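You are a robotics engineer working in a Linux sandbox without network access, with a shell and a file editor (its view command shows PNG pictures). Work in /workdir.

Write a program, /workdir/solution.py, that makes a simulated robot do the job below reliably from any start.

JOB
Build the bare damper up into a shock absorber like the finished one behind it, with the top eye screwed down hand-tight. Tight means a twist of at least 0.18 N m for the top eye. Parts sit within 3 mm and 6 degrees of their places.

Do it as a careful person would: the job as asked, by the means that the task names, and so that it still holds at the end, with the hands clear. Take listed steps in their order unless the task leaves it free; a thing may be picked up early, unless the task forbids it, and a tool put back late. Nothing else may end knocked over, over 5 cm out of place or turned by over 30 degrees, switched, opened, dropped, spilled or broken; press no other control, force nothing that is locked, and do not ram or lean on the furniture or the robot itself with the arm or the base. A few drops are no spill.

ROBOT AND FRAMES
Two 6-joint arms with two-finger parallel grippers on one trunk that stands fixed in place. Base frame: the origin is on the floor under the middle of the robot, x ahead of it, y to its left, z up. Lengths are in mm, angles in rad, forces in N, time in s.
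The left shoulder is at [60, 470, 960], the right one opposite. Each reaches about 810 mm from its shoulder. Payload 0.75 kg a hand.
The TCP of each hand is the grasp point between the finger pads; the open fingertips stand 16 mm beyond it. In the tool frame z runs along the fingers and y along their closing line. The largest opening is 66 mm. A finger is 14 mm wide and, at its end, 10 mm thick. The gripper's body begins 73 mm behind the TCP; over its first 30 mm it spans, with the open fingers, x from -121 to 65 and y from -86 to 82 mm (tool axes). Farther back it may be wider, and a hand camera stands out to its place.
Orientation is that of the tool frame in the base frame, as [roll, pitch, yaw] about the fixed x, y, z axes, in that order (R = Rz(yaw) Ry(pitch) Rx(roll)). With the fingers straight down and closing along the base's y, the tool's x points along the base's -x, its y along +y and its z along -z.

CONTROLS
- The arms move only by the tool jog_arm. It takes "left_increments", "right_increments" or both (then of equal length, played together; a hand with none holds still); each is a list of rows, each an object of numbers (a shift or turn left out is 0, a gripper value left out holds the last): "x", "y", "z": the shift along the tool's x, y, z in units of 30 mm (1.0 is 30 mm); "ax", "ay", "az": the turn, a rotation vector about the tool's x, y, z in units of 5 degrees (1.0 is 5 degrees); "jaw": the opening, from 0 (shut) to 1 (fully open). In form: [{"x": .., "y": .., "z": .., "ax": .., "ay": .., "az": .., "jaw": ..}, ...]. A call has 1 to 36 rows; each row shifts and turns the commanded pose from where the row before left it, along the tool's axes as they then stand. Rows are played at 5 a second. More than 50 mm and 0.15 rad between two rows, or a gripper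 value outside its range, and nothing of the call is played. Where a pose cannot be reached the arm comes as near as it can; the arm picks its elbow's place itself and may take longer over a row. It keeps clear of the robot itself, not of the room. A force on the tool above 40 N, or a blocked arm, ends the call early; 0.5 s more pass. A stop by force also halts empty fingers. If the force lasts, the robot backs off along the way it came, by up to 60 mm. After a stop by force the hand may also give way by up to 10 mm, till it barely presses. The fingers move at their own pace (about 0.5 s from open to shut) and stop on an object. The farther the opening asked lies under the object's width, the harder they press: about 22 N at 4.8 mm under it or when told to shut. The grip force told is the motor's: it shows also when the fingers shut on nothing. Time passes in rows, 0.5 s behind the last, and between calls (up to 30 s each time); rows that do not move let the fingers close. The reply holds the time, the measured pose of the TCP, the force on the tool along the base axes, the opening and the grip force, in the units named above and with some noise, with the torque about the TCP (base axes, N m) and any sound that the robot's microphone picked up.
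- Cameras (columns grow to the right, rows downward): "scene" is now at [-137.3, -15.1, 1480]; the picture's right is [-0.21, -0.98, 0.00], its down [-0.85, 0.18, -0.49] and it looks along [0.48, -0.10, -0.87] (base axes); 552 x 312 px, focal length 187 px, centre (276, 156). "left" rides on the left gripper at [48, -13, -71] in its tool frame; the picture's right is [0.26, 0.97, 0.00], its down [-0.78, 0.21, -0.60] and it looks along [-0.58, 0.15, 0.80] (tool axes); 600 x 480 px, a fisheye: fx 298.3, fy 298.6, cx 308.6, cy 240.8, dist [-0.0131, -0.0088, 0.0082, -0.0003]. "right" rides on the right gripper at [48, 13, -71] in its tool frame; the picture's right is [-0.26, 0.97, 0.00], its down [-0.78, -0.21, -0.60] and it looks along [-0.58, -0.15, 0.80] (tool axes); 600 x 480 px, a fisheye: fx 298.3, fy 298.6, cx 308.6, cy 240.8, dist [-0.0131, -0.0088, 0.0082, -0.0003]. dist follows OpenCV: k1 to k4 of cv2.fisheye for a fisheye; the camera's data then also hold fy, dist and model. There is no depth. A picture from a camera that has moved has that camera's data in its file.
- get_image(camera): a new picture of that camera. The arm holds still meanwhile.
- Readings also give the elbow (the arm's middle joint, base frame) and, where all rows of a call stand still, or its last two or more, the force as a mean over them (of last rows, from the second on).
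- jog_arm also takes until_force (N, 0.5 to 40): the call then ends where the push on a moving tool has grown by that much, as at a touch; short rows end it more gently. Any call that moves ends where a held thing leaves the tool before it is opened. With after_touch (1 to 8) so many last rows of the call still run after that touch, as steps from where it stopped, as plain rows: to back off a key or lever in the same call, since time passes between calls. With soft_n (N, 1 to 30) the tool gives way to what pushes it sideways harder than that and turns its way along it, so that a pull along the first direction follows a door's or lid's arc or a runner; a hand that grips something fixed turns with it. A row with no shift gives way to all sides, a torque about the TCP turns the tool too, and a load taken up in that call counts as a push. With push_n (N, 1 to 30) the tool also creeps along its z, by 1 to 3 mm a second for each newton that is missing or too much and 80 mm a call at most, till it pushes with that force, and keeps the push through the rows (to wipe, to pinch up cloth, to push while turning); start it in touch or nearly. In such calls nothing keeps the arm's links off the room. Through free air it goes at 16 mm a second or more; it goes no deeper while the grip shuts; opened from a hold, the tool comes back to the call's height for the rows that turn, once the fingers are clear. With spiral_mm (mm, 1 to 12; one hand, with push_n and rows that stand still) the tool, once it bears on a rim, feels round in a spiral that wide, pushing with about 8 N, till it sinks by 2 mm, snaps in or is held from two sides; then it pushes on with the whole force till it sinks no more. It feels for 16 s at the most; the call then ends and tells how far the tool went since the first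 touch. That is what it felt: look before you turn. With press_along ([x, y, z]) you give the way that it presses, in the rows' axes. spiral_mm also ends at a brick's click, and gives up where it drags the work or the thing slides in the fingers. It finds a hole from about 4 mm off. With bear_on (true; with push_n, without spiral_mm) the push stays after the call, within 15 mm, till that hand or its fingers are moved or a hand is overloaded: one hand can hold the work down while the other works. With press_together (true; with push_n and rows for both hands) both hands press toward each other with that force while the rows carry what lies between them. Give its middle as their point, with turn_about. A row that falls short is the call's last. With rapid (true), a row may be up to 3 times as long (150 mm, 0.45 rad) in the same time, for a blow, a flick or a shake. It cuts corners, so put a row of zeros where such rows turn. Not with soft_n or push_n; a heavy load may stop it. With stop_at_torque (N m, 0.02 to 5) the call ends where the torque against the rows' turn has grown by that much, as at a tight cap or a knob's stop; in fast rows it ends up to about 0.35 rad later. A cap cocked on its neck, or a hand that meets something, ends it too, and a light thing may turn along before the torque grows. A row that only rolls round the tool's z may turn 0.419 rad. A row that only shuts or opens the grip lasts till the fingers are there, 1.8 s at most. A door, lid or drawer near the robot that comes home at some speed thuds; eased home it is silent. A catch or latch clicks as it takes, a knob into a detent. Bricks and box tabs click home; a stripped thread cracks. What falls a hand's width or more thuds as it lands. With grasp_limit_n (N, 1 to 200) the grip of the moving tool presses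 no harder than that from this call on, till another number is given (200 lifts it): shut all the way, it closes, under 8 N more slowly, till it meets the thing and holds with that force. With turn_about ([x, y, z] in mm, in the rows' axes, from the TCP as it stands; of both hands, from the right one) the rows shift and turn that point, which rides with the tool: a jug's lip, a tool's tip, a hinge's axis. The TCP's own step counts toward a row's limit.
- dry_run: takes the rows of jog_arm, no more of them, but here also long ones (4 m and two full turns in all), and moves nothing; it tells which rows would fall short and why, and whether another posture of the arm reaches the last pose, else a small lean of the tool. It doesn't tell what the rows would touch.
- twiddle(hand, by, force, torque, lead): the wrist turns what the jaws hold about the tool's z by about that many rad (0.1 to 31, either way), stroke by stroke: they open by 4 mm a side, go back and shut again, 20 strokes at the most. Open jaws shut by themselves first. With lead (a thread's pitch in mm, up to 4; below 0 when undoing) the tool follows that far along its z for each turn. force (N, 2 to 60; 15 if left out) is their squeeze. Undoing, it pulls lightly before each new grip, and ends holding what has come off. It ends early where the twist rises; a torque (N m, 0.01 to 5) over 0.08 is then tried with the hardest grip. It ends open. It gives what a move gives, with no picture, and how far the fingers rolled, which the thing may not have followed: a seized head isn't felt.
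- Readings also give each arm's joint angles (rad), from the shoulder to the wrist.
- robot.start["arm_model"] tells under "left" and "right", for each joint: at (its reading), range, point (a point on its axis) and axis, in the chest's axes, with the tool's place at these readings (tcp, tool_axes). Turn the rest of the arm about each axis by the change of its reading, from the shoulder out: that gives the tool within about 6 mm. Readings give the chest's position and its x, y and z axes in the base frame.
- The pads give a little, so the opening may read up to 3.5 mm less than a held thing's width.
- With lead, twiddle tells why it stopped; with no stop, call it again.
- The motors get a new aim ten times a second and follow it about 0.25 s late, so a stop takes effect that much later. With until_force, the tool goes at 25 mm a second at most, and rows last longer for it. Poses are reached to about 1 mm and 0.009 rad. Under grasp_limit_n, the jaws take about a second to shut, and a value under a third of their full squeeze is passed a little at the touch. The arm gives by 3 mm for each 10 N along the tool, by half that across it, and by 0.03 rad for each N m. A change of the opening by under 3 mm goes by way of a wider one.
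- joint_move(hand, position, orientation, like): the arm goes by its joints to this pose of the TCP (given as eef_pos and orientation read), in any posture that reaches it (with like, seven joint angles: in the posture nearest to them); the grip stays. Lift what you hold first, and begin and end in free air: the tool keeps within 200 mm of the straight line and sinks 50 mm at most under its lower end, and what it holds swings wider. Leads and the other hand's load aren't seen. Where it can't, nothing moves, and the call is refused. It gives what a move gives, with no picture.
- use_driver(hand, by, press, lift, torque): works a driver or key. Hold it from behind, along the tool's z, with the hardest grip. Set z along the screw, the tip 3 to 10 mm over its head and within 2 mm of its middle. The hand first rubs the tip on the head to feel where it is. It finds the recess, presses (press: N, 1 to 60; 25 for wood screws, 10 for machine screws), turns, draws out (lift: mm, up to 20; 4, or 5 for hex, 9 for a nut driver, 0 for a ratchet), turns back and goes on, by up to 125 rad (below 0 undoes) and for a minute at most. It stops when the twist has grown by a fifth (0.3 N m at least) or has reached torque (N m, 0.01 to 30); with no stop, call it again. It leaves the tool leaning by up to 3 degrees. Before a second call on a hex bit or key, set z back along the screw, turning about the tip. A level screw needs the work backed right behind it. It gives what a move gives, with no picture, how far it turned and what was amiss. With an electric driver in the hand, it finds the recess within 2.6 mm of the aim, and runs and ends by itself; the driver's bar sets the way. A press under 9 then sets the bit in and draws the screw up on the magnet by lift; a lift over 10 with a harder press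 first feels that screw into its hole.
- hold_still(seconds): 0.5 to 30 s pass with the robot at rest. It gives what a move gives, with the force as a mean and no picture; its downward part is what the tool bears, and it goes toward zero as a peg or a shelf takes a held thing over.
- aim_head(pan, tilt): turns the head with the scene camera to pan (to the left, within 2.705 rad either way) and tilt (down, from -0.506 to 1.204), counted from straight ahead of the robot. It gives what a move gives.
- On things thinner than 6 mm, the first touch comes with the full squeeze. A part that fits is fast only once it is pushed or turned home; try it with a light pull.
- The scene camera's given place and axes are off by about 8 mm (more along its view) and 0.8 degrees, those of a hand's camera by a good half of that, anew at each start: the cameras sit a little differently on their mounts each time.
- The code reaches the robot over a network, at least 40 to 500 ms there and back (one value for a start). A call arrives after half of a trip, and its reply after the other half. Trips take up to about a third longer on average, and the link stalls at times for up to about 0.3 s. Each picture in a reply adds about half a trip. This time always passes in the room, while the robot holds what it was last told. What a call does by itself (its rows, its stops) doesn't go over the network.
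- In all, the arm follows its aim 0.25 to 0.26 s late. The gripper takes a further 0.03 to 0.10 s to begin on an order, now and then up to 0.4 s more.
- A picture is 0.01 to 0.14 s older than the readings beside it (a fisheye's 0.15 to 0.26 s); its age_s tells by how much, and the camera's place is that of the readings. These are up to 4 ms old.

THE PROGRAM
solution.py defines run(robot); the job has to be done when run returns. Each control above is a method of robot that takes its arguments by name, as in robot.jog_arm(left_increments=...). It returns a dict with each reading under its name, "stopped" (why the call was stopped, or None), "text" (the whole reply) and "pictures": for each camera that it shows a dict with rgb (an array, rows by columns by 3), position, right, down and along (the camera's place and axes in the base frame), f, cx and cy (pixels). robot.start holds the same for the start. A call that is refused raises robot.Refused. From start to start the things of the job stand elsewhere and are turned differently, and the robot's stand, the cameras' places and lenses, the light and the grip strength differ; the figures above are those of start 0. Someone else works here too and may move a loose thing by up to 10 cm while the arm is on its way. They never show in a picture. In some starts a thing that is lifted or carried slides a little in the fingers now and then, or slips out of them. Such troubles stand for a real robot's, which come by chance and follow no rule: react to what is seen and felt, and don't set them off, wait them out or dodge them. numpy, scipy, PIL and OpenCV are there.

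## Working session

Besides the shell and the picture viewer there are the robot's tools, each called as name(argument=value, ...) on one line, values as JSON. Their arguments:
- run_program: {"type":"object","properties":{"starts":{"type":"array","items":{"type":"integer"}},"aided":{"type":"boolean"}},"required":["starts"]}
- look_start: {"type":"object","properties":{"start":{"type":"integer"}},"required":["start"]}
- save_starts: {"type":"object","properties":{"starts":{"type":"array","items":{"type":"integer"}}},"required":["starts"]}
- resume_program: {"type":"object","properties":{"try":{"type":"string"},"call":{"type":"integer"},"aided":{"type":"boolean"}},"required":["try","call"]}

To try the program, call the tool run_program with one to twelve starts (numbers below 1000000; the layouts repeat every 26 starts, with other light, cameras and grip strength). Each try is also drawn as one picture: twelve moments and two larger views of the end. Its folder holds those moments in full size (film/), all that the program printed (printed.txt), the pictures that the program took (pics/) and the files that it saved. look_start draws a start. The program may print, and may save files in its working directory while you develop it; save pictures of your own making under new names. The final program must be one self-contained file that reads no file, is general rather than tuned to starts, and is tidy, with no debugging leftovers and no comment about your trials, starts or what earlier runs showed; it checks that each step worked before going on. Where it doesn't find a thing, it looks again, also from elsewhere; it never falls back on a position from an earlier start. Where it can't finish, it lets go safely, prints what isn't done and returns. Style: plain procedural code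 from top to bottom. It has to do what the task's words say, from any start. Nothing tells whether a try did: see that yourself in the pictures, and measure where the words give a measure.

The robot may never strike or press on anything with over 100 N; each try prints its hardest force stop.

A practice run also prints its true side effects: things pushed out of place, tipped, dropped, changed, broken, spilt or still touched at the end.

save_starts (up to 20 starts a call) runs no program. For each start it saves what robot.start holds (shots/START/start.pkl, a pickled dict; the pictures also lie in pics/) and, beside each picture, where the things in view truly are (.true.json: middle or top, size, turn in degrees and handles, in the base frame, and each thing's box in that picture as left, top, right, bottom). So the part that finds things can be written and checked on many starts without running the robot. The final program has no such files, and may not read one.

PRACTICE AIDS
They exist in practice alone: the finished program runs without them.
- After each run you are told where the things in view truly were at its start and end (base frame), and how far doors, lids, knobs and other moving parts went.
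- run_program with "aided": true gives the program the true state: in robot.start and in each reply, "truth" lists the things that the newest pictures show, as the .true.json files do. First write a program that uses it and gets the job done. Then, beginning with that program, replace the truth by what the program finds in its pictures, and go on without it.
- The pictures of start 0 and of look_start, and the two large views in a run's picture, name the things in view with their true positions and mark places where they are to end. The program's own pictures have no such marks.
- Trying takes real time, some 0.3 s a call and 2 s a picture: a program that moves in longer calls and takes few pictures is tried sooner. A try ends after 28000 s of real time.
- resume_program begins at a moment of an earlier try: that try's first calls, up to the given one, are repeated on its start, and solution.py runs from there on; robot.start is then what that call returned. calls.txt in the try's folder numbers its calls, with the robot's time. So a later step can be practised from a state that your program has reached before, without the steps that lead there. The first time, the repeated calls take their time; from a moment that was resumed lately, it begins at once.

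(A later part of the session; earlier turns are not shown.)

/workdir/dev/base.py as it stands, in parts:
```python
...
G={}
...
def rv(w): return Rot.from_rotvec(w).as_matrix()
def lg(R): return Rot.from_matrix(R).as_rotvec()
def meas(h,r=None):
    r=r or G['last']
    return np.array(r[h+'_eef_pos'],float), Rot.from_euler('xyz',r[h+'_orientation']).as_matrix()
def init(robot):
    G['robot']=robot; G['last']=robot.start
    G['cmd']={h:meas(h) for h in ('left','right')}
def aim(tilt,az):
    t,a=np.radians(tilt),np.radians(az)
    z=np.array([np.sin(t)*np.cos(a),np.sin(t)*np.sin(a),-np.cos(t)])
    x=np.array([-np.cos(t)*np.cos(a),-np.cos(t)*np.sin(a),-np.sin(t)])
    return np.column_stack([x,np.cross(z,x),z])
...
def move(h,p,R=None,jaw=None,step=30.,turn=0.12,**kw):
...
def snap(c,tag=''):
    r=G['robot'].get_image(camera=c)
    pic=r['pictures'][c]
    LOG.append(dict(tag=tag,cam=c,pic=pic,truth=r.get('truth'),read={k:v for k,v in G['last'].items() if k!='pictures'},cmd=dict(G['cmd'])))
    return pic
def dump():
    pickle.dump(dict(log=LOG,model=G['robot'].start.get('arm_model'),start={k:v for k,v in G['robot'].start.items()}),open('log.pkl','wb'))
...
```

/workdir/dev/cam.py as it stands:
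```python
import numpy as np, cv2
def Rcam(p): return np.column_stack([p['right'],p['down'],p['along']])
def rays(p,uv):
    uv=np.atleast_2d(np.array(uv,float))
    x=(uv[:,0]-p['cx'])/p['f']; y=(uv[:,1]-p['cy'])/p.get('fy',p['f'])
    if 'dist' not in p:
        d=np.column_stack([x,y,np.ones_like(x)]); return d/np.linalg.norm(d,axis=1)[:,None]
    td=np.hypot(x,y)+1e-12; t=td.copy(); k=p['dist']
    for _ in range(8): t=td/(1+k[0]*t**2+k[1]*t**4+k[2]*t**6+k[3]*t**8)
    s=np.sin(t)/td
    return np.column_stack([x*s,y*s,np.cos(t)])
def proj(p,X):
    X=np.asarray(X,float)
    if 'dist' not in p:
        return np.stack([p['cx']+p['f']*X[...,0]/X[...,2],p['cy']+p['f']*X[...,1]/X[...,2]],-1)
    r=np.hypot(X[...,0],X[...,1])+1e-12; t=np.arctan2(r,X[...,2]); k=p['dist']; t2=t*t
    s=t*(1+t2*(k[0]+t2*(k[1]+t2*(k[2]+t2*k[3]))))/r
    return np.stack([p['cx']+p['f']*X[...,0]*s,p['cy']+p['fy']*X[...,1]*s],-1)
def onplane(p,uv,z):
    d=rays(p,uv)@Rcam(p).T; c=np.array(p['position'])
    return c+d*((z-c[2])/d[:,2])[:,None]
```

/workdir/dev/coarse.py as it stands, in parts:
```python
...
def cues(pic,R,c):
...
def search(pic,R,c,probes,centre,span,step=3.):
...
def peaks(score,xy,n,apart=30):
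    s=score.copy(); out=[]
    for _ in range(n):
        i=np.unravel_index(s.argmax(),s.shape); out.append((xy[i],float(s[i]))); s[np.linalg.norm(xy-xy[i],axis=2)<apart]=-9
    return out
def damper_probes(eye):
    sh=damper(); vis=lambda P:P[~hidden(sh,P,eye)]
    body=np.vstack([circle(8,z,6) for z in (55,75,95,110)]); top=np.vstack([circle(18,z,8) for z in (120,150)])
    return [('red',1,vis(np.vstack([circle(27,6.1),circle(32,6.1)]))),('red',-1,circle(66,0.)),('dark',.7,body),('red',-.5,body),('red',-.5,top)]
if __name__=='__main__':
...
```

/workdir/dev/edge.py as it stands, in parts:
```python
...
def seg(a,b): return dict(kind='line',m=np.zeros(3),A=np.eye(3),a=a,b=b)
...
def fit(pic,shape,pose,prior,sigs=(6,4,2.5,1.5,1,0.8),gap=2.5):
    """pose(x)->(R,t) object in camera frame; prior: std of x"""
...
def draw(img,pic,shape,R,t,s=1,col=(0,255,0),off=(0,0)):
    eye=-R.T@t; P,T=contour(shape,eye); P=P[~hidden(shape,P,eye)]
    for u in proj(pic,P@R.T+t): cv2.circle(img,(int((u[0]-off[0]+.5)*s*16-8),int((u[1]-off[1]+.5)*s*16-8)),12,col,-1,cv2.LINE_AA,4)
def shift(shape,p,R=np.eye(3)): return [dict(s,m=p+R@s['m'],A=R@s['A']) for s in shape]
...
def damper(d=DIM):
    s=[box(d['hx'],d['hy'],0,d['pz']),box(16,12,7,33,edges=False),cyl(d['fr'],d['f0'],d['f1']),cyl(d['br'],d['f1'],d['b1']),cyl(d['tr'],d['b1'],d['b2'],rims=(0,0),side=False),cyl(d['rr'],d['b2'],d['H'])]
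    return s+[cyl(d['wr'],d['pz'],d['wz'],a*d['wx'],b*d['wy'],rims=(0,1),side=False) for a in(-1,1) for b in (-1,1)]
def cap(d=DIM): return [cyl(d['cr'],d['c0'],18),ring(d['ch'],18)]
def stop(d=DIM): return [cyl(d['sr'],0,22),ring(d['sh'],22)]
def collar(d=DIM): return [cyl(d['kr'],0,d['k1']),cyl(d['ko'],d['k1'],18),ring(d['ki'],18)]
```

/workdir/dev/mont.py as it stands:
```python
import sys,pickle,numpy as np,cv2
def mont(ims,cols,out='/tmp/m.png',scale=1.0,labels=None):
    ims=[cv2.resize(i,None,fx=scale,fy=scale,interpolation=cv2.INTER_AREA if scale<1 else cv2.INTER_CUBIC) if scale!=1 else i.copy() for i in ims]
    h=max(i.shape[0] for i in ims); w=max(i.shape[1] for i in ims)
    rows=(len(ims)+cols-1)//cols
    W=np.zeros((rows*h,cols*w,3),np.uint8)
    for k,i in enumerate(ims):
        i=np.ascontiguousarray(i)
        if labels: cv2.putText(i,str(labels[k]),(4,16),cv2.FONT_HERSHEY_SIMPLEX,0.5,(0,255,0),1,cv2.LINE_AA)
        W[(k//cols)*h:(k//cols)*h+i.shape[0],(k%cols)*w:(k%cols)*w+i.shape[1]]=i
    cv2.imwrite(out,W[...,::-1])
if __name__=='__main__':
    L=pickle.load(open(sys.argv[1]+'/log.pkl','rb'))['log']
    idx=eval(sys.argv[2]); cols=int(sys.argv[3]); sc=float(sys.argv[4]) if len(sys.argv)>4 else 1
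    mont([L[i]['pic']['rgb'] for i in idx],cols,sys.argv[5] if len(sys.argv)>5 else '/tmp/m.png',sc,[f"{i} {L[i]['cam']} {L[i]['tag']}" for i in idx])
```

View /tmp/m.png

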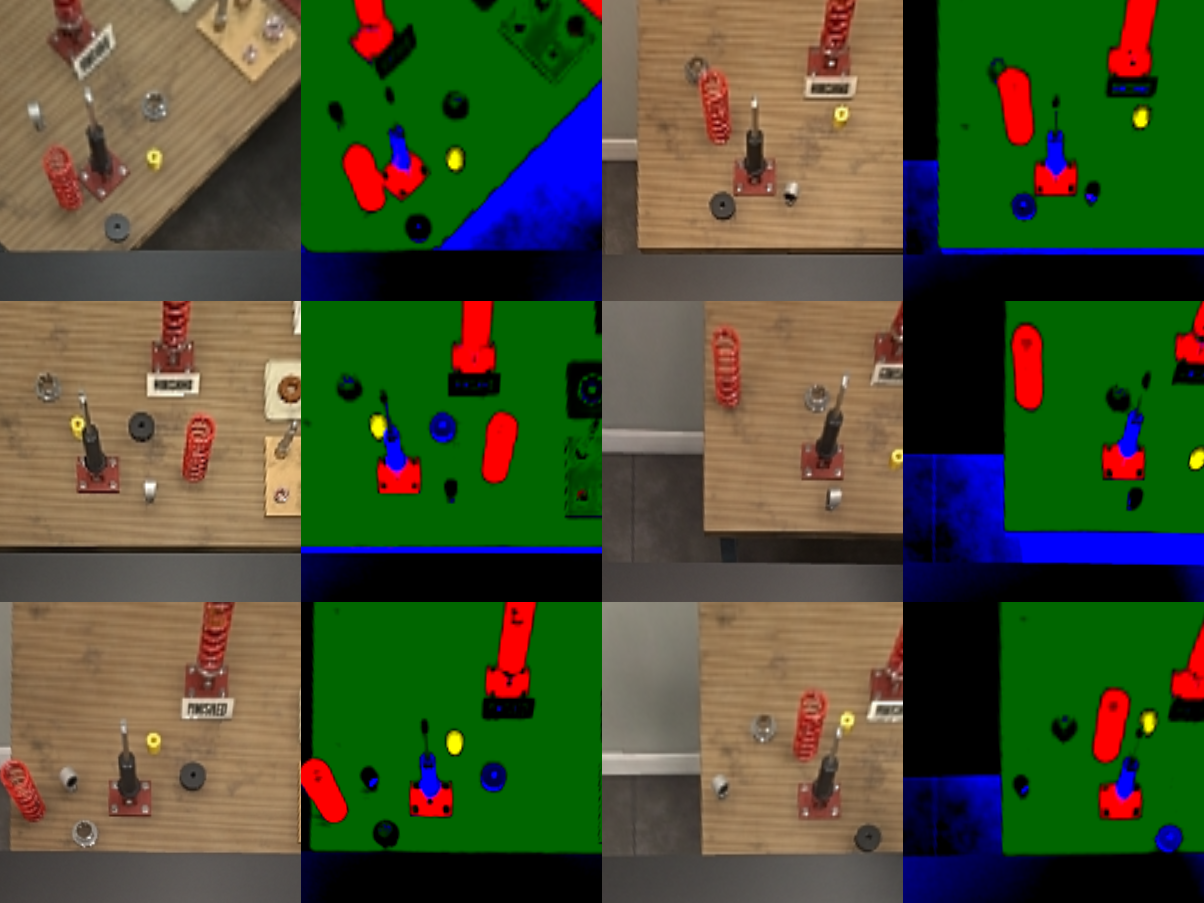

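```bash
cd /workdir/dev; sed -i 's/circle(27,6.1),circle(32,6.1)/circle(27,7.),circle(32,7.)/' coarse.py; python3 coarse.py
```

```text
006_start0/ [([380, 95], 1.31), ([730, -310], 0.8), ([305, -115], 0.7)]
006_start10 [([375, 0], 1.53), ([735, -180], 0.99), ([560, 75], 0.68)]
006_start11 [([380, 100], 1.52), ([750, -55], 0.98), ([335, -415], 0.68)]
006_start12 [([410, -140], 1.55), ([775, -345], 0.8), ([195, -385], 0.7)]
006_start2/ [([335, 45], 1.46), ([695, -135], 0.95), ([380, 270], 0.74)]
006_start3/ [([330, -130], 1.44), ([685, -330], 0.86), ([65, -420], 0.7)]
006_start4/ [([395, -100], 1.53), ([770, -305], 0.89), ([175, 415], 0.67)]
006_start5/ [([335, 45], 1.44), ([695, -125], 0.83), ([100, 420], 0.61)]
006_start6/ [([415, -40], 1.51), ([790, -235], 0.92), ([200, -410], 0.7)]
006_start7/ [([330, -100], 1.45), ([695, -295], 0.76), ([155, 405], 0.7)]
006_start8/ [([320, -50], 1.39), ([675, -230], 0.92), ([150, 420], 0.7)]
006_start9/ [([380, -150], 1.33), ([770, -370], 0.95), ([160, 420], 0.69)]
/13/start.p [([420, 55], 1.52), ([785, -345], 1.4), ([825, -315], 1.0)]
/14/start.p [([350, -60], 1.45), ([740, -275], 1.0), ([835, 105], 0.71)]
/15/start.p [([340, -100], 1.37), ([715, -305], 0.87), ([760, 65], 0.7)]
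/16/start.p [([320, -185], 1.49), ([670, -400], 0.87), ([630, 185], 0.7)]
/17/start.p [([325, -95], 1.49), ([690, -290], 0.96), ([790, 95], 0.77)]
/18/start.p [([320, 55], 1.44), ([695, -115], 1.06), ([580, -85], 0.98)]
/19/start.p [([390, 110], 1.54), ([645, -70], 0.82), ([720, -40], 0.8)]
/20/start.p [([340, -105], 1.3), ([600, -155], 1.02), ([705, -315], 0.92)]
/21/start.p [([435, -100], 1.56), ([830, -300], 0.94), ([635, 60], 0.9)]
/22/start.p [([335, -155], 1.5), ([700, -355], 0.84), ([735, -395], 0.76)]
/23/start.p [([340, -155], 1.41), ([710, -365], 0.87), ([675, 150], 0.7)]
/24/start.p [([380, -75], 1.53), ([765, -275], 0.91), ([150, 420], 0.67)]
/25/start.p [([370, -100], 1.49), ([595, -10], 1.16), ([645, -15], 0.98)]
```

```bash
cd /workdir
cat > dev/mk.sh <<'EOF'
#!/bin/bash
# concatenates dev modules into solution.py (strips local imports and __main__ blocks)
cd /workdir/dev
for f in "$@"; do sed -e '/^if __name__/,$d' -e '/^from \(edge\|cam\|base\|mont\|coarse\|lib\) import/d' $f; done > ../solution.py
EOF
chmod +x dev/mk.sh; cat > dev/exp1.py <<'EOF'
SH={'left':np.array([60,470,960.]),'right':np.array([60,-470,960.])}
def go(h,p,R):
    for k in range(1):
        r=move(h,p,R)
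        if any('out of reach' in k for k in r): print('short',h,p); G['cmd'][h]=meas(h)
def run(robot):
    init(robot)
    move('left',[330,330,1100],aim(0,-20)); move('right',[330,-330,1100],aim(0,20))
    robot.aim_head(pan=0.0,tilt=0.9); pic=snap('scene','scene')
    R,c=Rcam(pic),pic['position']; cues(pic,R,c)
    sc,xy=search(pic,R,c,damper_probes(c-[420,0,730]),(450,0),420,5.); del pic['cue']
    D=np.r_[peaks(sc,xy,1)[0][0],730]; print(D)
    for h in('right','left'):
        S=SH[h]; az0=np.degrees(np.arctan2(*(D-S)[1::-1])); sg=1 if h=='right' else -1
        def pose(back,side,z,tilt,roll):
            a=np.radians(az0); p=D+[-back*np.cos(a)-sg*side*np.sin(a),-back*np.sin(a)+sg*side*np.cos(a),0]; p[2]=z
            for _ in range(100):
                az=np.degrees(np.arctan2(*(p-S)[1::-1])); R=aim(tilt,az)@rv([0,0,np.radians(-sg*roll)])
                if np.linalg.norm(p-200*R[:,2]-S)<598: break
                p[:2]-=3*(p-S)[:2]/np.linalg.norm((p-S)[:2])
            return p,R
        for a in [(120,0,1020,0,0),(60,0,1000,0,0),(60,70,1000,0,-40),(60,-70,1000,0,40),(0,100,1000,0,-85),(0,-100,1010,0,80),(0,0,980,0,0),(0,0,980,0,-60),(0,0,980,0,60),(0,0,980,20,0),(20,0,1020,35,0),(0,0,965,35,0),(90,0,960,20,0),(130,0,920,20,0),(130,0,920,40,0),(130,0,920,58,0),(140,30,910,35,0),(140,-30,910,10,0),(140,0,905,0,0),(120,0,1020,0,0)]:
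            go(h,*pose(*a)); snap(h,str(a))
        go(h,np.array([300,-sg*350,1080.]),aim(0,sg*25))
    dump()
EOF
dev/mk.sh base.py cam.py edge.py coarse.py exp1.py
```

```text
(no output)
```

run_program(starts=[1,5,8,20])

```text
start 1: the program ran to its end; ended at 113 s after 86 calls; force stops 0; side effects: none; picture: runs/007_start1/film.png
truly, at the start (base frame, mm): spring collar middle [306.0, 112.0, 739.0], turned 62.0 degrees; yellow bump stop middle [525.0, -44.0, 741.0], turned 157.0 degrees; red shock spring middle [531.0, 98.0, 787.0], turned 46.0 degrees; black spring cap middle [402.0, -145.0, 739.0], turned -100.0 degrees; top eye middle [309.0, -126.0, 754.0], turned -118.0 degrees
truly, at the end (base frame, mm): spring collar middle [306.0, 112.0, 739.0], turned 62.0 degrees; yellow bump stop middle [525.0, -44.0, 741.0], turned 157.0 degrees; red shock spring middle [531.0, 98.0, 787.0], turned 46.0 degrees; black spring cap middle [402.0, -145.0, 739.0], turned -100.0 degrees; top eye middle [309.0, -126.0, 754.0], turned -118.0 degrees; silver gear shaft middle [420.0, -415.0, 777.0], turned 90.0 degrees; small red-sealed bearing middle [335.0, -415.0, 742.0], turned 90.0 degrees; brown gear shaft middle [420.0, -479.0, 777.0], turned 90.0 degrees; large red-sealed bearing middle [335.0, -479.0, 744.0], turned 90.0 degrees; shaft block middle [375.0, -447.0, 742.0], turned -90.0 degrees; medium brown gear middle [545.0, -435.0, 740.0], turned -120.0 degrees; small silver gear middle [545.0, -520.0, 740.0], turned 70.0 degrees
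[375. -65. 730.]

start 5: the program ran to its end; ended at 104 s after 86 calls; force stops 0; side effects: none; picture: runs/007_start5/film.png
truly, at the start (base frame, mm): spring collar middle [374.0, 224.0, 739.0], turned 176.0 degrees; yellow bump stop middle [454.0, 75.0, 741.0], turned 125.0 degrees; red shock spring middle [422.0, -107.0, 787.0], turned -147.0 degrees; black spring cap middle [290.0, -42.0, 739.0], turned -32.0 degrees; top eye middle [490.0, 189.0, 754.0], turned -83.0 degrees; silver gear shaft middle [370.0, -315.0, 777.0], turned 90.0 degrees; small red-sealed bearing middle [285.0, -315.0, 742.0], turned 90.0 degrees
truly, at the end (base frame, mm): spring collar middle [374.0, 224.0, 739.0], turned 176.0 degrees; yellow bump stop middle [454.0, 75.0, 741.0], turned 125.0 degrees; red shock spring middle [422.0, -107.0, 787.0], turned -147.0 degrees; black spring cap middle [290.0, -42.0, 739.0], turned -32.0 degrees; top eye middle [490.0, 189.0, 754.0], turned -83.0 degrees; silver gear shaft middle [370.0, -315.0, 777.0], turned 90.0 degrees; brown gear shaft middle [370.0, -379.0, 777.0], turned 90.0 degrees; large red-sealed bearing middle [285.0, -379.0, 744.0], turned 90.0 degrees; small red-sealed bearing middle [285.0, -315.0, 742.0], turned 90.0 degrees; shaft block middle [325.0, -347.0, 742.0], turned -90.0 degrees; medium brown gear middle [495.0, -335.0, 740.0], turned -120.0 degrees; small silver gear middle [495.0, -420.0, 740.0], turned 70.0 degrees; large brown gear middle [495.0, -510.0, 740.0], turned -52.0 degrees; long gear tray middle [495.0, -555.0, 735.0], turned -90.0 degrees
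[330.  45. 730.]

start 8: the program ran to its end; ended at 117 s after 86 calls; force stops 0; side effects: none; picture: runs/007_start8/film.png
truly, at the start (base frame, mm): spring collar middle [421.0, -83.0, 739.0], turned 145.0 degrees; yellow bump stop middle [360.0, 71.0, 741.0], turned 0.0 degrees; red shock spring middle [435.0, 95.0, 787.0], turned -55.0 degrees; black spring cap middle [287.0, -174.0, 739.0], turned -135.0 degrees; top eye middle [353.0, 135.0, 754.0], turned -24.0 degrees; silver gear shaft middle [370.0, -415.0, 777.0], turned 90.0 degrees; small red-sealed bearing middle [285.0, -415.0, 742.0], turned 90.0 degrees
truly, at the end (base frame, mm): spring collar middle [421.0, -83.0, 739.0], turned 145.0 degrees; yellow bump stop middle [360.0, 71.0, 741.0], turned 0.0 degrees; red shock spring middle [435.0, 95.0, 787.0], turned -55.0 degrees; black spring cap middle [287.0, -174.0, 739.0], turned -135.0 degrees; top eye middle [353.0, 135.0, 754.0], turned -24.0 degrees; silver gear shaft middle [370.0, -415.0, 777.0], turned 90.0 degrees; brown gear shaft middle [370.0, -479.0, 777.0], turned 90.0 degrees; small red-sealed bearing middle [285.0, -415.0, 742.0], turned 90.0 degrees; shaft block middle [325.0, -447.0, 742.0], turned -90.0 degrees; large red-sealed bearing middle [285.0, -479.0, 744.0], turned 90.0 degrees; medium brown gear middle [495.0, -435.0, 740.0], turned -120.0 degrees; small silver gear middle [495.0, -520.0, 740.0], turned 70.0 degrees
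[320. -50. 730.]
short right [ 251.5739001  -160.53446907  920.        ]

start 20: the program ran to its end; ended at 111 s after 86 calls; force stops 0; side effects: none; picture: runs/007_start20/film.png
truly, at the start (base frame, mm): spring collar middle [254.0, -1.0, 739.0], turned 8.0 degrees; yellow bump stop middle [238.0, -95.0, 741.0], turned -58.0 degrees; red shock spring middle [488.0, -141.0, 787.0], turned -161.0 degrees; black spring cap middle [534.0, 53.0, 739.0], turned 114.0 degrees; top eye middle [364.0, 32.0, 754.0], turned -105.0 degrees
truly, at the end (base frame, mm): spring collar middle [254.0, -1.0, 739.0], turned 8.0 degrees; yellow bump stop middle [238.0, -95.0, 741.0], turned -58.0 degrees; red shock spring middle [488.0, -141.0, 787.0], turned -161.0 degrees; black spring cap middle [534.0, 53.0, 739.0], turned 114.0 degrees; top eye middle [364.0, 32.0, 754.0], turned -105.0 degrees; silver gear shaft middle [370.0, -465.0, 777.0], turned 90.0 degrees; small red-sealed bearing middle [285.0, -465.0, 742.0], turned 90.0 degrees; brown gear shaft middle [370.0, -529.0, 777.0], turned 90.0 degrees; shaft block middle [325.0, -497.0, 742.0], turned -90.0 degrees; large red-sealed bearing middle [285.0, -529.0, 744.0], turned 90.0 degrees; medium brown gear middle [495.0, -485.0, 740.0], turned -120.0 degrees; small silver gear middle [495.0, -570.0, 740.0], turned 70.0 degrees
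[ 350. -100.  730.]
```

```bash
cd /workdir/dev; cat > hand.py <<'EOF'
import pickle,glob,json
from edge import *
from coarse import *
from base import meas
from mont import mont
np.set_printoptions(precision=2,suppress=True,linewidth=170)
def nominal(c):
    s=1 if c=='right' else -1
    al=np.array([-0.5768,-0.1528*s,0.8025]); al/=np.linalg.norm(al); r=np.cross(al,[0,0,-1.]); r/=np.linalg.norm(r)
    if r[1]<0: r=-r
    return np.column_stack([r,np.cross(al,r),al]),np.array([48,13*s,-71.])
FA,FB,FC,FD=np.array([[9.08,.39,15.53],[-.66,-.03,14.15],[-24.46,6.64,-51.25],[18.7,24.51,-35.48]])
def finger_lines(w):
    return [seg(*[(a+u*(b-a)+[0,w/2,0])*[1,sg,1] for u in us]) for sg in(-1,1) for a,b,us in((FA,FB,(.15,.85)),(FB,FC,(.03,.9)),(FA,FD,(.05,.75)))]
def fit_mount(pic,c,w):
    R0,c0=nominal(c); best=None
    for s in [(0,0,0),(4,0,-4),(-4,0,4),(0,5,0),(0,-5,0),(4,0,4),(-4,0,-4)]:
        def pose(x): R=rv(x[3:])@R0; return R.T,-R.T@(c0+s+x[:3])
        x,sc,H,P=fit(pic,finger_lines(w),pose,[6,6,6,.006,.006,.006],(10,6,4,2.5,1.5,1,.8),1.5)
        if best is None or sc>best[0]: best=(sc,rv(x[3:])@R0,c0+s+x[:3])
    return best
def free_mask(pic,Rm,cm,w):
    m=np.zeros(pic['rgb'].shape[:2],np.uint8)
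    hulls=[[FA,FB,FC,FD,(-24,24,-51),(22,5,-40)],[(23,3,-38),(29,3,-48),(29,26,-48),(22,26,-36),(-25,5,-55),(-25,26,-55),(27,3,-68),(27,28,-68),(-22,5,-74),(-22,28,-74)]]
    for sg in(-1,1):
        for h in hulls:
            V=(np.array(h,float)+[0,w/2,0])*[1,sg,1]; u=np.linspace(0,1,7)[:,None,None,None]
            P=(V[None,:,None]*u+V[None,None]*(1-u)).reshape(-1,3)
            cv2.fillConvexPoly(m,cv2.convexHull(proj(pic,(P-cm)@Rm).astype(np.int32)),255)
    yy,xx=np.mgrid[:m.shape[0],:m.shape[1]]; m[np.hypot(xx-pic['cx'],yy-pic['cy'])>305]=255
    return 255-cv2.dilate(m,np.ones((7,7)))
def turned(R,c,a,b):
    u,v=(a-c)/np.linalg.norm(a-c),(b-c)/np.linalg.norm(b-c); return rv(np.cross(u,v))@R
if __name__=='__main__':
    out={}
    for st,D in ((1,(380,-50)),(5,(330,50)),(8,(330,-50)),(20,(330,-100))):
        d=pickle.load(open(f'../runs/007_start{st}/log.pkl','rb')); L=d['log']; D=np.r_[D,730.]
        T={t['name'].split()[-1]:np.r_[t['centre'][:2],730.] for t in json.load(open(f'../shots/{st}/pics/000_scene.true.json'))['things']}
        shape=shift(damper(),D)+shift(cap(),T['cap'])+shift(stop(),T['stop'])+shift(collar(),T['collar']); ims=[]
        for h in('right','left'):
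            E=[e for e in L if e['cam']==h]; sc,Rm,cm=fit_mount(E[0]['pic'],h,66); print(st,h,sc,cm); rows=[]
            for e in E:
                pic=e['pic']; pic['free']=free_mask(pic,Rm,cm,66); p,Rt=meas(h,e['read']); R,c=Rt@Rm,p+Rt@cm
                cues(pic,R,c); s,xy=search(pic,R,c,damper_probes(c-D),D,60,3.); pk,ps=peaks(s,xy,1)[0]
                best=None
                for dz in(0,8,-8):
                  for rz in(0,.05,-.05):
                    c1=c+[0,0,dz]; R1=turned(R,c,np.r_[pk,730],D); k=D+[0,0,40]
                    def pose(x):
                        Q=rv(x[3:]+[0,0,rz]); R=Q@R1; return R.T,-R.T@(k+Q@(c+[0,0,dz]-k)+x[:3])
                    x,sc,H,P=fit(pic,shape,pose,[10]*3+[.05]*3,(8,6,4,3,2,1.5,1,.8))
                    if best is None or sc>best[0]: best=(sc,pose(x),np.sqrt(np.diag(np.linalg.inv(H))))
                sc,(Ro,to),sd=best; Rc,cc=Ro.T,-Ro.T@to; Rtt=Rc@Rm.T; pt=cc-Rtt@cm
                rows.append(dict(q=e['read'][h+'_joint angles'],p=p,R=Rt,pt=pt,Rt=Rtt,sc=sc,sd=sd,tag=e['tag'],cmd=e['cmd'][h],F=e['read'][h+'_contact_force'],Rc=Rc,cc=cc))
                if st==1 or sc<0.6: print(e['tag'].ljust(26),round(ps,2),round(sc,2),pt-p,np.degrees(lg(Rtt@Rt.T)))
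                if len(ims)<12 and st==1:
                    im=(pic['rgb']*(0.5+0.5*(pic['free']>0))[...,None]).astype(np.uint8); draw(im,pic,shape,Ro,to); ims.append(im)
            out[st,h]=dict(rows=rows,Rm=Rm,cm=cm,model=d['model'][h])
        if st==1: mont(ims[::2],3)
    pickle.dump(out,open('poses.pkl','wb'))
EOF
time python3 hand.py
```

```text
1 right 0.85502736752188 [ 44.09  14.44 -75.45]
(120, 0, 1020, 0, 0)       1.57 0.8 [ 3.98  2.29 -1.34] [-2.11 -2.59  0.45]
(60, 0, 1000, 0, 0)        1.53 0.78 [ 3.22  2.82 -0.69] [-2.12 -2.57  0.15]
(60, 70, 1000, 0, -40)     1.56 0.78 [ 4.08  4.44 -0.83] [-1.63 -3.04  0.37]
(60, -70, 1000, 0, 40)     1.52 0.78 [ 2.81  2.39 -0.86] [-2.62 -2.42  0.41]
(0, 100, 1000, 0, -85)     1.55 0.79 [ 3.2   2.39 -1.98] [-1.3  -3.18 -0.43]
(0, -100, 1010, 0, 80)     1.24 0.78 [-0.08  3.73 -1.47] [-2.94 -2.34 -0.44]
(0, 0, 980, 0, 0)          1.04 0.79 [4.03 4.21 0.1 ] [-2.27 -2.56  0.24]
(0, 0, 980, 0, -60)        1.06 0.8 [ 4.1   2.57 -0.27] [-1.87 -2.92 -0.  ]
(0, 0, 980, 0, 60)         1.02 0.79 [ 2.    5.18 -1.88] [-2.55 -2.77  0.11]
(0, 0, 980, 20, 0)         1.52 0.79 [ 0.87  5.47 -1.51] [-2.11 -2.3   0.91]
(20, 0, 1020, 35, 0)       0.58 0.79 [ 0.22  6.78 -0.61] [-1.93 -2.17  1.19]
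(0, 0, 965, 35, 0)         0.64 0.79 [-1.48  7.01 -0.5 ] [-1.79 -1.93  1.81]
(90, 0, 960, 20, 0)        1.62 0.78 [ 1.64  5.99 -0.62] [-2.   -2.22  1.68]
(130, 0, 920, 20, 0)       1.53 0.8 [-0.33  4.83 -0.44] [-1.59 -2.09  2.15]
(130, 0, 920, 40, 0)       1.5 0.77 [-3.56  8.59 -1.04] [-1.35 -1.67  2.58]
(130, 0, 920, 58, 0)       1.52 0.77 [-11.29  14.49  -0.41] [-0.6  -0.57  4.34]
(140, 30, 910, 35, 0)      1.52 0.78 [-4.85 10.72  1.1 ] [-1.04 -1.08  3.13]
(140, -30, 910, 10, 0)     1.57 0.78 [ 2.64  3.16 -0.13] [-2.04 -1.89  2.  ]
(140, 0, 905, 0, 0)        1.54 0.8 [ 2.18  2.28 -0.21] [-1.98 -2.25  1.84]
(120, 0, 1020, 0, 0)       1.57 0.8 [ 4.01  2.21 -1.69] [-2.04 -2.65  0.5 ]
1 left 0.8435552046815763 [ 46.91 -11.06 -77.41]
(120, 0, 1020, 0, 0)       1.55 0.73 [3.07 7.42 1.51] [ 0.19  3.65 -5.34]
(60, 0, 1000, 0, 0)        1.41 0.75 [4.06 6.76 1.99] [ 0.49  3.58 -5.67]
(60, 70, 1000, 0, -40)     1.45 0.76 [ 3.86 11.19  1.21] [ 0.58  3.5  -5.84]
(60, -70, 1000, 0, 40)     1.42 0.75 [1.9  6.69 0.75] [ 0.17  3.66 -6.04]
(0, 100, 1000, 0, -85)     1.56 0.73 [ 3.93 11.22  4.1 ] [ 0.69  3.27 -5.68]
(0, -100, 1010, 0, 80)     1.42 0.75 [0.33 6.46 0.78] [ 0.1   3.63 -6.18]
(0, 0, 980, 0, 0)          1.45 0.78 [1.87 8.08 1.75] [ 0.25  3.54 -5.7 ]
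(0, 0, 980, 0, -60)        1.16 0.77 [ 3.44 10.51  2.31] [ 0.13  3.51 -5.71]
(0, 0, 980, 0, 60)         1.22 0.76 [2.09 8.37 1.34] [ 0.38  3.59 -5.84]
(0, 0, 980, 20, 0)         1.16 0.78 [2.92 8.73 0.85] [ 1.61  2.16 -5.47]
(20, 0, 1020, 35, 0)       0.45 0.78 [ 7.18  6.86 -1.88] [ 2.04  0.83 -4.4 ]
(0, 0, 965, 35, 0)         0.3 0.76 [ 7.35  7.31 -1.84] [ 2.18  0.8  -4.27]
(90, 0, 960, 20, 0)        1.59 0.78 [4.72 8.74 1.29] [ 1.44  1.99 -4.55]
(130, 0, 920, 20, 0)       1.64 0.77 [ 3.7   9.31 -1.44] [ 1.21  1.81 -4.11]
(130, 0, 920, 40, 0)       1.65 0.79 [ 6.65 10.19 -1.5 ] [ 2.07  0.11 -3.31]
(130, 0, 920, 58, 0)       1.58 0.77 [18.4  13.7  -4.35] [ 4.07 -2.29  0.3 ]
(140, 30, 910, 35, 0)      1.66 0.78 [ 9.2  12.   -2.44] [ 2.54 -0.13 -2.44]
(140, -30, 910, 10, 0)     1.64 0.74 [ 3.46  8.01 -0.28] [ 0.84  2.82 -4.37]
(140, 0, 905, 0, 0)        1.65 0.77 [1.49 7.59 1.92] [ 0.33  3.73 -4.41]
(120, 0, 1020, 0, 0)       1.55 0.73 [2.82 8.56 0.6 ] [ 0.21  3.67 -5.47]
5 right 0.8503456211649401 [ 47.84  17.59 -74.95]
5 left 0.8577704043387172 [ 44.3  -12.06 -63.02]
8 right 0.8421293892309161 [ 52.99  11.27 -78.36]
8 left 0.8463390545159009 [ 49.95 -15.94 -76.62]
20 right 0.846575028320754 [ 44.39  11.7  -74.11]
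(0, 0, 965, 35, 0)         0.26 0.58 [-8.78 -5.04 -3.92] [-1.65 -0.82 -0.01]
20 left 0.857792347332535 [ 51.53  -9.14 -73.99]
real	3m37.059s
user	3m13.101s
sys	0m19.498s
```

```bash
cd /workdir/dev; cat > kin.py <<'EOF'
import pickle,numpy as np
from base import rv,lg
from scipy.optimize import least_squares
np.set_printoptions(precision=2,suppress=True,linewidth=170)
def chain(h,q,geo=(60,470,960,300,60,300,200)):
    """joint points, axes (right-arm signs, mirrored for the left), tcp, tool axes"""
    sx,sy,sz,a,b,f,t=geo; s=1 if h=='right' else -1
    q=[q[0]*s,q[1],q[3],q[4]*s,q[5],q[6]*s]
    X,Y,Z=np.eye(3); p=np.array([sx,-s*sy,sz],float); R=np.eye(3); P=[];A=[]
    for ang,ax,off in zip(q,(Z,Y,Y,Z,Y,Z),((0,0,0),(b,0,a),(0,0,f),(0,0,0),(0,0,0),(0,0,t))):
        P.append(p); A.append(R@ax); R=R@rv(ang*ax); p=p+R@np.array(off,float)
    return np.array(P),np.array(A),p,R
if __name__=='__main__':
    out=pickle.load(open('poses.pkl','rb'))
    for key,d in out.items():
        h=key[1]; rows=d['rows']
        def res(g): return np.concatenate([np.r_[chain(h,r['q'],g)[2]-r['p']] for r in rows])
        s=least_squares(res,[60,470,960,300,60,300,200]); 
        print(key,s.x,s.fun.std(),np.degrees(np.array([lg(chain(h,r['q'])[3].T@r['R']) for r in rows])).std(0),np.degrees(lg(chain(h,rows[0]['q'])[3].T@rows[0]['R'])))
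EOF
python3 kin.py
```

```text
(1, 'right') [ 57.97 472.5  960.39 300.37  62.04 300.83 199.82] 0.6840804205128695 [0.04 0.07 0.07] [ 0.02 -0.08 -0.01]
(1, 'left') [ 60.07 470.3  960.24 300.28  59.49 300.29 200.23] 0.6454141732022616 [0.06 0.08 0.08] [-0.02  0.09 -0.03]
(5, 'right') [ 61.43 467.22 959.18 299.92  57.76 298.36 199.94] 0.6138707967086376 [0.07 0.09 0.07] [-0.03 -0.14  0.02]
(5, 'left') [ 61.55 467.59 958.88 301.19  57.15 299.04 200.51] 0.5210928180992435 [0.06 0.08 0.07] [ 0.03 -0.02 -0.14]
(8, 'right') [ 60.6  468.6  959.64 299.91  58.85 299.2  199.63] 0.49590330799845816 [0.07 0.07 0.06] [ 0.03 -0.2   0.08]
(8, 'left') [ 59.38 471.33 960.5  299.66  59.97 301.41 199.77] 0.5762857777444573 [0.06 0.09 0.07] [ 0.03  0.04 -0.02]
(20, 'right') [ 59.96 470.57 959.77 300.83  60.1  299.72 200.27] 0.5978447589400409 [0.07 0.09 0.1 ] [ 0.14 -0.14  0.08]
(20, 'left') [ 61.75 467.24 959.37 298.48  58.1  298.92 198.65] 0.6303045652569185 [0.08 0.07 0.08] [ 0.09 -0.02 -0.14]
```

```bash
cd /workdir/dev; cat > kin2.py <<'EOF'
from kin import *
out=pickle.load(open('poses.pkl','rb'))
def torques(P,A,p,R):
    ms=[(0.8,(P[1]+P[2])/2,1),(0.7,(P[2]+P[4])/2,2),(0.9,P[4]+70*R[:,2]-15*R[:,0],5)]
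    return np.array([sum(np.cross(c-P[j],[0,0,-9.81*m])@A[j] for m,c,k in ms if j<=k)/1000 for j in range(6)])
def design(h,r,feats):
    P,A,p,R=chain(h,r['q']); J=np.vstack([np.cross(A,p-P).T,A.T]); tq=torques(P,A,p,R); cols=[]; pri=[]; nm=[]
    def add(c,s,n): cols.append(c); pri.append(s); nm.append(n)
    for j in range(6): add(J[:,j],.05,f'o{j}')
    if 'g' in feats:
        for j in (1,2,3,4): add(J[:,j]*tq[j],.02 if j<3 else .1,f'g{j}')
    if 'b' in feats:
        for j in (3,4): add(J[:,j]*np.tanh(tq[j]/.05),.02,f'b{j}')
    if 't' in feats:
        for k in range(3): add(np.r_[R[:,k],0,0,0],1.,f't{k}')
        for k in range(2): add(np.r_[0,0,0,R[:,k]],.005,f'r{k}')
    if 'B' in feats:
        for k in range(3): add(np.eye(6)[k],3.,f'B{k}')
        for k in range(2): add(np.r_[np.cross(np.eye(3)[k],p-P[0]),np.eye(3)[k]],.01,f'R{k}')
    if 's' in feats:
        q=np.array(r['q'])[[0,1,3,4,5,6]]
        for j in range(6): add(J[:,j]*(q[j]-[.9,.3,1.5,0,1.2,0][j]),.01,f's{j}')
    return np.array(cols).T,np.array(pri),nm,p,R
W=np.array([1,1,1,200,200,200])
for feats,src in (('','fk'),('','rd'),('t','fk'),('tg','fk'),('tB','fk'),('tb','fk'),('ts','fk'),('tgbB','fk'),('tgbBs','fk')):
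    tot=[]
    for key,d in out.items():
        h=key[1]; rows=[r for r in d['rows'] if r['sc']>.65]; M=[];y=[]
        for r in rows:
            D,pri,nm,p,R=design(h,r,feats)
            if src=='rd': p,R=r['p'],r['R']
            M.append(D*W[:,None]); y.append(np.r_[r['pt']-p,lg(r['Rt']@R.T)]*W)
        M=np.vstack(M); y=np.concatenate(y); x=np.linalg.solve(M.T@M+np.diag(pri**-2),M.T@y); e=(y-M@x).reshape(-1,6)/W; e[:,3:]=np.degrees(e[:,3:]); tot.append(e)
        if feats=='tg': print(key,np.array([np.degrees(v) if n[0] in 'orgbR' else v for n,v in zip(nm,x)]))
        if feats=='tg' and key==(1,'left'):
            for r,ee in zip(rows,e): print(r['tag'].ljust(26),ee,np.array(r['q'])[[0,1,3,4,5,6]])
    print(feats,src,np.vstack(tot).std(0))
EOF
python3 kin2.py
```

```text
 fk [1.14 1.38 1.37 0.25 0.24 0.26]
 rd [1.2  1.51 1.58 0.26 0.24 0.26]
t fk [1.02 0.98 1.3  0.21 0.23 0.23]
(1, 'right') [ 1.5   0.71 -0.32 -3.81 -0.1   1.46 -0.01 -0.1  -1.29 -0.08 -0.73  0.86 -0.4  -0.3   0.24]
(1, 'left') [ 1.64  0.05  0.08 -2.88  2.17  6.83 -0.02 -0.06 -1.3  -0.08 -1.22  1.56 -0.65  0.36  0.19]
(120, 0, 1020, 0, 0)       [ 1.02  0.31  0.44  0.11 -0.18  0.1 ] [1.04 0.5  0.99 0.   1.65 0.01]
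(60, 0, 1000, 0, 0)        [ 0.46 -1.11  0.43  0.3  -0.13  0.17] [1.03 0.76 0.6  0.   1.78 0.  ]
(60, 70, 1000, 0, -40)     [-0.31  0.24  0.92  0.07 -0.16  0.2 ] [1.16 0.79 0.54 0.   1.81 0.68]
(60, -70, 1000, 0, 40)     [ 0.04 -0.56 -0.35  0.13 -0.2  -0.08] [ 0.92  0.79  0.54  0.    1.82 -0.69]
(0, 100, 1000, 0, -85)     [ 0.18  0.2   1.69  0.29 -0.13  0.21] [ 1.2   0.78  0.57 -0.    1.8   1.48]
(0, -100, 1010, 0, 80)     [ 0.68 -0.11 -0.49  0.09 -0.03 -0.08] [ 0.88  0.77  0.54  0.    1.83 -1.39]
(0, 0, 980, 0, 0)          [ 0.32 -0.61 -0.61  0.01 -0.23  0.16] [ 1.03  0.83  0.54  0.    1.78 -0.01]
(0, 0, 980, 0, -60)        [ 0.26 -0.47 -0.57  0.32 -0.02  0.11] [1.03 0.84 0.53 0.   1.78 1.04]
(0, 0, 980, 0, 60)         [ 0.16  1.43 -0.29 -0.06 -0.16  0.12] [ 1.03  0.84  0.53  0.    1.79 -1.04]
(0, 0, 980, 20, 0)         [-0.91 -1.4   1.49  0.11  0.25 -0.06] [ 1.03  0.82  0.63  0.    1.37 -0.01]
(20, 0, 1020, 35, 0)       [-0.69 -1.95 -0.29 -0.04  0.49 -0.32] [1.04 0.48 1.16 0.   0.91 0.  ]
(0, 0, 965, 35, 0)         [-1.14 -2.61 -1.27 -0.03  0.46 -0.42] [1.04 0.56 1.17 0.01 0.8  0.  ]
(90, 0, 960, 20, 0)        [-0.67  0.09  0.47  0.02  0.18 -0.33] [ 1.04  0.41  1.39 -0.    1.   -0.  ]
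(130, 0, 920, 20, 0)       [-0.17  0.2  -1.21 -0.27  0.14 -0.27] [ 1.04  0.32  1.67 -0.01  0.81  0.  ]
(130, 0, 920, 40, 0)       [-1.97 -0.09  0.68 -0.58  0.51 -1.03] [ 1.04  0.2   1.97  0.01  0.29 -0.01]
(130, 0, 920, 58, 0)       [ 5.28  2.06 -0.14  0.23 -0.32  0.57] [ 1.04  0.19  2.18  0.02 -0.24 -0.02]
(140, 30, 910, 35, 0)      [ 1.1   3.02  0.35  0.05 -0.02 -0.03] [ 1.09  0.19  1.98  0.    0.36 -0.  ]
(140, -30, 910, 10, 0)     [ 0.69 -0.63 -0.28 -0.06  0.03 -0.  ] [ 0.98  0.38  1.57  0.01  1.02 -0.01]
(140, 0, 905, 0, 0)        [-0.27  0.33  0.08 -0.01 -0.14 -0.07] [ 1.03  0.48  1.4   0.    1.26 -0.  ]
(120, 0, 1020, 0, 0)       [ 0.07  0.81  0.31  0.06 -0.26  0.02] [ 1.03  0.51  0.96  0.    1.66 -0.  ]
(5, 'right') [ 0.6  -0.05  0.94 -2.17 -0.07  2.06  0.05 -0.32 -0.72  0.48 -0.86  0.06 -0.46  0.05  0.21]
(5, 'left') [-0.27 -0.5   0.87 -0.14 -0.55 -3.3   0.03 -0.15 -0.73 -0.36 -0.8  -0.31  1.49  0.03  0.08]
(8, 'right') [ 0.8  -0.6   0.63 -1.38 -0.68  3.98  0.09 -0.18 -0.64  0.52 -0.32  0.38  0.3  -0.13  0.17]
(8, 'left') [-0.05 -0.3   0.63  0.18  0.03 -0.33  0.01 -0.14 -0.1  -0.27 -0.2  -0.17 -0.04  0.12  0.04]
(20, 'right') [-0.42  0.47  1.8  -1.08  2.04 -2.    0.02 -0.74 -1.62 -0.26 -1.41 -1.41  0.78  0.25  0.35]
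(20, 'left') [ 1.11  0.11  0.66 -2.17  0.9   0.25  0.01 -0.19 -0.56  0.26 -1.22  1.27 -0.47  0.07  0.28]
tg fk [1.05 0.87 1.11 0.23 0.24 0.23]
tB fk [0.83 0.73 1.25 0.2  0.2  0.23]
tb fk [1.01 0.99 1.3  0.21 0.22 0.23]
ts fk [1.02 0.85 1.18 0.22 0.22 0.22]
tgbB fk [0.84 0.65 1.1  0.21 0.21 0.23]
tgbBs fk [0.84 0.62 1.08 0.19 0.2  0.23]
```

```bash
cd /workdir/dev; cat > kin3.py <<'EOF'
from kin import *
import matplotlib
EOF
cat > kin3.py <<'EOF'
from kin import *
out=pickle.load(open('poses.pkl','rb'))
for key in [(1,'left'),(1,'right'),(20,'left'),(8,'right')]:
    d=out[key]; h=key[1]; print(key)
    for r in d['rows']:
        P,A,p,R=chain(h,r['q']); J=np.vstack([np.cross(A,p-P).T,A.T]); e=np.r_[r['pt']-p,lg(r['Rt']@R.T)]
        print(r['tag'].ljust(24),np.degrees(np.linalg.solve(J,e)),'q5 %.2f'%r['q'][5])
EOF
python3 kin3.py
```

```text
(1, 'left')
(120, 0, 1020, 0, 0)     [ 2.    0.5  -1.31 -3.03  2.93  7.07] q5 1.65
(60, 0, 1000, 0, 0)      [ 1.82  1.77 -3.78 -2.98  4.32  6.81] q5 1.78
(60, 70, 1000, 0, -40)   [ 1.91 -0.25 -0.14 -3.    2.24  6.84] q5 1.81
(60, -70, 1000, 0, 40)   [ 1.63  1.95 -4.02 -2.91  4.36  6.91] q5 1.82
(0, 100, 1000, 0, -85)   [ 1.81 -0.81  0.75 -2.7   1.89  6.78] q5 1.80
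(0, -100, 1010, 0, 80)   [ 1.52  1.97 -4.01 -2.85  4.42  6.83] q5 1.83
(0, 0, 980, 0, 0)        [ 1.85  1.13 -2.45 -3.04  3.33  6.84] q5 1.78
(0, 0, 980, 0, -60)      [ 1.89 -0.08 -0.18 -2.91  2.24  6.93] q5 1.78
(0, 0, 980, 0, 60)       [ 1.67  0.95 -2.17 -2.94  3.42  6.75] q5 1.79
(0, 0, 980, 20, 0)       [ 1.83  1.42 -3.56 -3.48  4.44  7.13] q5 1.37
(20, 0, 1020, 35, 0)     [ 2.01  0.61 -1.62 -4.29  3.3   8.01] q5 0.91
(0, 0, 965, 35, 0)       [ 1.93  0.66 -1.57 -4.42  3.2   8.23] q5 0.80
(90, 0, 960, 20, 0)      [ 2.03  0.14 -0.85 -3.75  2.92  7.92] q5 1.00
(130, 0, 920, 20, 0)     [ 2.17  0.09 -0.33 -4.07  2.2   8.3 ] q5 0.81
(130, 0, 920, 40, 0)     [  2.47  -0.32  -0.14 -10.25   2.37  14.87] q5 0.29
(130, 0, 920, 58, 0)     [ 2.7  -0.12 -0.51 -0.57  2.83  5.17] q5 -0.24
(140, 30, 910, 35, 0)    [ 2.45 -0.4  -0.07 -5.17  2.65  9.67] q5 0.36
(140, -30, 910, 10, 0)   [ 2.06  0.35 -0.92 -3.46  2.68  7.53] q5 1.02
(140, 0, 905, 0, 0)      [ 1.92  0.12 -0.59 -3.14  2.54  7.25] q5 1.26
(120, 0, 1020, 0, 0)     [ 1.92  0.2  -0.78 -2.99  2.62  7.07] q5 1.66
(1, 'right')
(120, 0, 1020, 0, 0)     [ 1.54  0.86 -1.07 -3.37  0.17  1.44] q5 1.47
(60, 0, 1000, 0, 0)      [ 1.41  0.85 -1.16 -3.36  0.24  1.41] q5 1.49
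(60, 70, 1000, 0, -40)   [ 1.34  0.91 -1.12 -3.47  0.17  1.23] q5 1.50
(60, -70, 1000, 0, 40)   [ 1.63  0.73 -0.98 -3.52  0.35  1.42] q5 1.50
(0, 100, 1000, 0, -85)   [ 1.11  0.81 -1.23 -3.41  0.09  1.07] q5 1.70
(0, -100, 1010, 0, 80)   [ 1.58  1.12 -1.8  -3.67  0.86  1.46] q5 1.73
(0, 0, 980, 0, 0)        [ 1.33  1.49 -2.27 -3.38  1.01  1.2 ] q5 1.58
(0, 0, 980, 0, -60)      [ 1.22  0.57 -0.67 -3.39 -0.2   1.28] q5 1.58
(0, 0, 980, 0, 60)       [ 1.57  1.39 -2.14 -3.66  1.09  1.51] q5 1.58
(0, 0, 980, 20, 0)       [ 1.37  1.11 -1.47 -3.54  0.52  1.23] q5 1.04
(20, 0, 1020, 35, 0)     [ 1.43  1.05 -1.47 -3.62  0.58  1.25] q5 0.74
(0, 0, 965, 35, 0)       [ 1.46  0.96 -1.39 -3.62  0.61  1.34] q5 0.58
(90, 0, 960, 20, 0)      [ 1.46  0.84 -1.06 -3.53  0.39  1.25] q5 0.85
(130, 0, 920, 20, 0)     [ 1.61  0.63 -0.79 -3.55  0.2   1.36] q5 0.70
(130, 0, 920, 40, 0)     [ 1.81  0.68 -0.78 -5.79  0.1   3.66] q5 0.20
(130, 0, 920, 58, 0)     [ 2.08  0.41 -0.64 -4.47  0.18  2.42] q5 -0.35
(140, 30, 910, 35, 0)    [ 1.75  0.7  -1.17 -1.83  0.72 -0.11] q5 0.26
(140, -30, 910, 10, 0)   [ 1.42  0.65 -0.92 -3.44  0.43  1.21] q5 0.88
(140, 0, 905, 0, 0)      [ 1.44  0.67 -0.89 -3.34  0.3   1.19] q5 1.08
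(120, 0, 1020, 0, 0)     [ 1.46  0.71 -0.87 -3.37 -0.03  1.45] q5 1.46
(20, 'left')
(120, 0, 1020, 0, 0)     [ 1.2   1.21 -1.78 -2.05  2.09  0.2 ] q5 1.75
(60, 0, 1000, 0, 0)      [ 1.16  1.8  -2.94 -2.07  2.58  0.33] q5 1.83
(60, 70, 1000, 0, -40)   [ 1.29  0.97 -1.47 -2.25  1.78  0.27] q5 1.81
(60, -70, 1000, 0, 40)   [ 0.95  1.86 -3.2  -1.92  2.7   0.04] q5 1.81
(0, 100, 1000, 0, -85)   [ 1.18 -1.2   2.58 -2.07 -0.52  0.53] q5 1.81
(0, -100, 1010, 0, 80)   [ 0.88  1.05 -1.84 -1.9   2.    0.07] q5 1.83
(0, 0, 980, 0, 0)        [ 1.14  2.28 -3.94 -1.99  3.13  0.31] q5 1.80
(0, 0, 980, 0, -60)      [ 1.15 -0.56  1.27 -2.04  0.09  0.46] q5 1.81
(0, 0, 980, 0, 60)       [ 0.96  0.79 -1.23 -1.93  1.61  0.26] q5 1.82
(0, 0, 980, 20, 0)       [ 1.27  1.37 -2.41 -2.44  2.37  0.66] q5 1.43
(20, 0, 1020, 35, 0)     [ 1.37  0.18 -0.2  -2.78  1.06  0.76] q5 0.96
(0, 0, 965, 35, 0)       [ 1.45 -0.21  0.23 -3.29  0.93  1.72] q5 0.85
(90, 0, 960, 20, 0)      [ 1.29  0.51 -0.48 -2.2   1.14  0.33] q5 1.04
(130, 0, 920, 20, 0)     [ 1.35  0.8  -1.45 -2.35  2.55  0.51] q5 0.84
(130, 0, 920, 40, 0)     [ 1.66  0.22 -0.71 -4.09  2.1   2.5 ] q5 0.30
(130, 0, 920, 58, 0)     [ 2.01 -0.19 -0.27  2.16  2.24 -3.51] q5 -0.21
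(140, 30, 910, 35, 0)    [ 1.54  0.46 -0.99 -3.28  2.46  1.52] q5 0.39
(140, -30, 910, 10, 0)   [ 1.2   0.58 -0.91 -2.13  1.81  0.19] q5 1.05
(140, 0, 905, 0, 0)      [ 1.23  0.77 -1.22 -2.15  2.16  0.27] q5 1.32
(120, 0, 1020, 0, 0)     [ 1.08  1.21 -1.8  -2.06  2.02  0.24] q5 1.75
(8, 'right')
(120, 0, 1020, 0, 0)     [ 0.96 -0.16  0.01 -1.28 -0.56  4.16] q5 1.45
(60, 0, 1000, 0, 0)      [ 0.78  0.28 -0.45 -1.22 -0.45  4.07] q5 1.45
(60, 70, 1000, 0, -40)   [ 0.77  0.03  0.01 -1.24 -0.81  4.  ] q5 1.47
(60, -70, 1000, 0, 40)   [ 0.88  0.22 -0.29 -1.39 -0.29  3.68] q5 1.47
(0, 100, 1000, 0, -85)   [ 0.7  -0.06  0.18 -1.32 -1.06  3.93] q5 1.62
(0, -100, 1010, 0, 80)   [ 0.84  0.11 -0.04 -1.39 -0.42  3.88] q5 1.66
(0, 0, 980, 0, 0)        [ 0.77  0.17  0.03 -1.28 -0.85  4.03] q5 1.53
(0, 0, 980, 0, -60)      [ 0.76 -0.34  0.63 -1.41 -1.33  4.04] q5 1.52
(0, 0, 980, 0, 60)       [ 1.04  0.7  -0.99 -1.6   0.08  4.26] q5 1.52
(0, 0, 980, 20, 0)       [ 0.74  0.15 -0.07 -1.33 -0.77  4.04] q5 1.00
(20, 0, 1020, 35, 0)     [ 0.85  0.18 -0.35 -1.47 -0.3   4.16] q5 0.72
(0, 0, 965, 35, 0)       [ 0.74  0.27 -0.44 -1.33 -0.35  3.96] q5 0.56
(90, 0, 960, 20, 0)      [ 0.86 -0.07 -0.1  -1.33 -0.31  4.01] q5 0.83
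(130, 0, 920, 20, 0)     [ 0.9  -0.06 -0.21 -1.26 -0.19  3.97] q5 0.68
(130, 0, 920, 40, 0)     [ 1.04 -0.36 -0.32 -2.33  0.23  4.91] q5 0.19
(130, 0, 920, 58, 0)     [  0.23  -0.47  -0.34  59.33   0.3  -57.  ] q5 0.01
(140, 30, 910, 35, 0)    [ 1.06 -0.16 -0.33 -1.65  0.3   4.47] q5 0.25
(140, -30, 910, 10, 0)   [ 0.8   0.02 -0.16 -1.14 -0.11  3.7 ] q5 0.85
(140, 0, 905, 0, 0)      [ 0.94  0.19 -0.34 -1.17 -0.08  3.99] q5 1.04
(120, 0, 1020, 0, 0)     [ 0.92 -0.09 -0.07 -1.24 -0.42  4.06] q5 1.44
```

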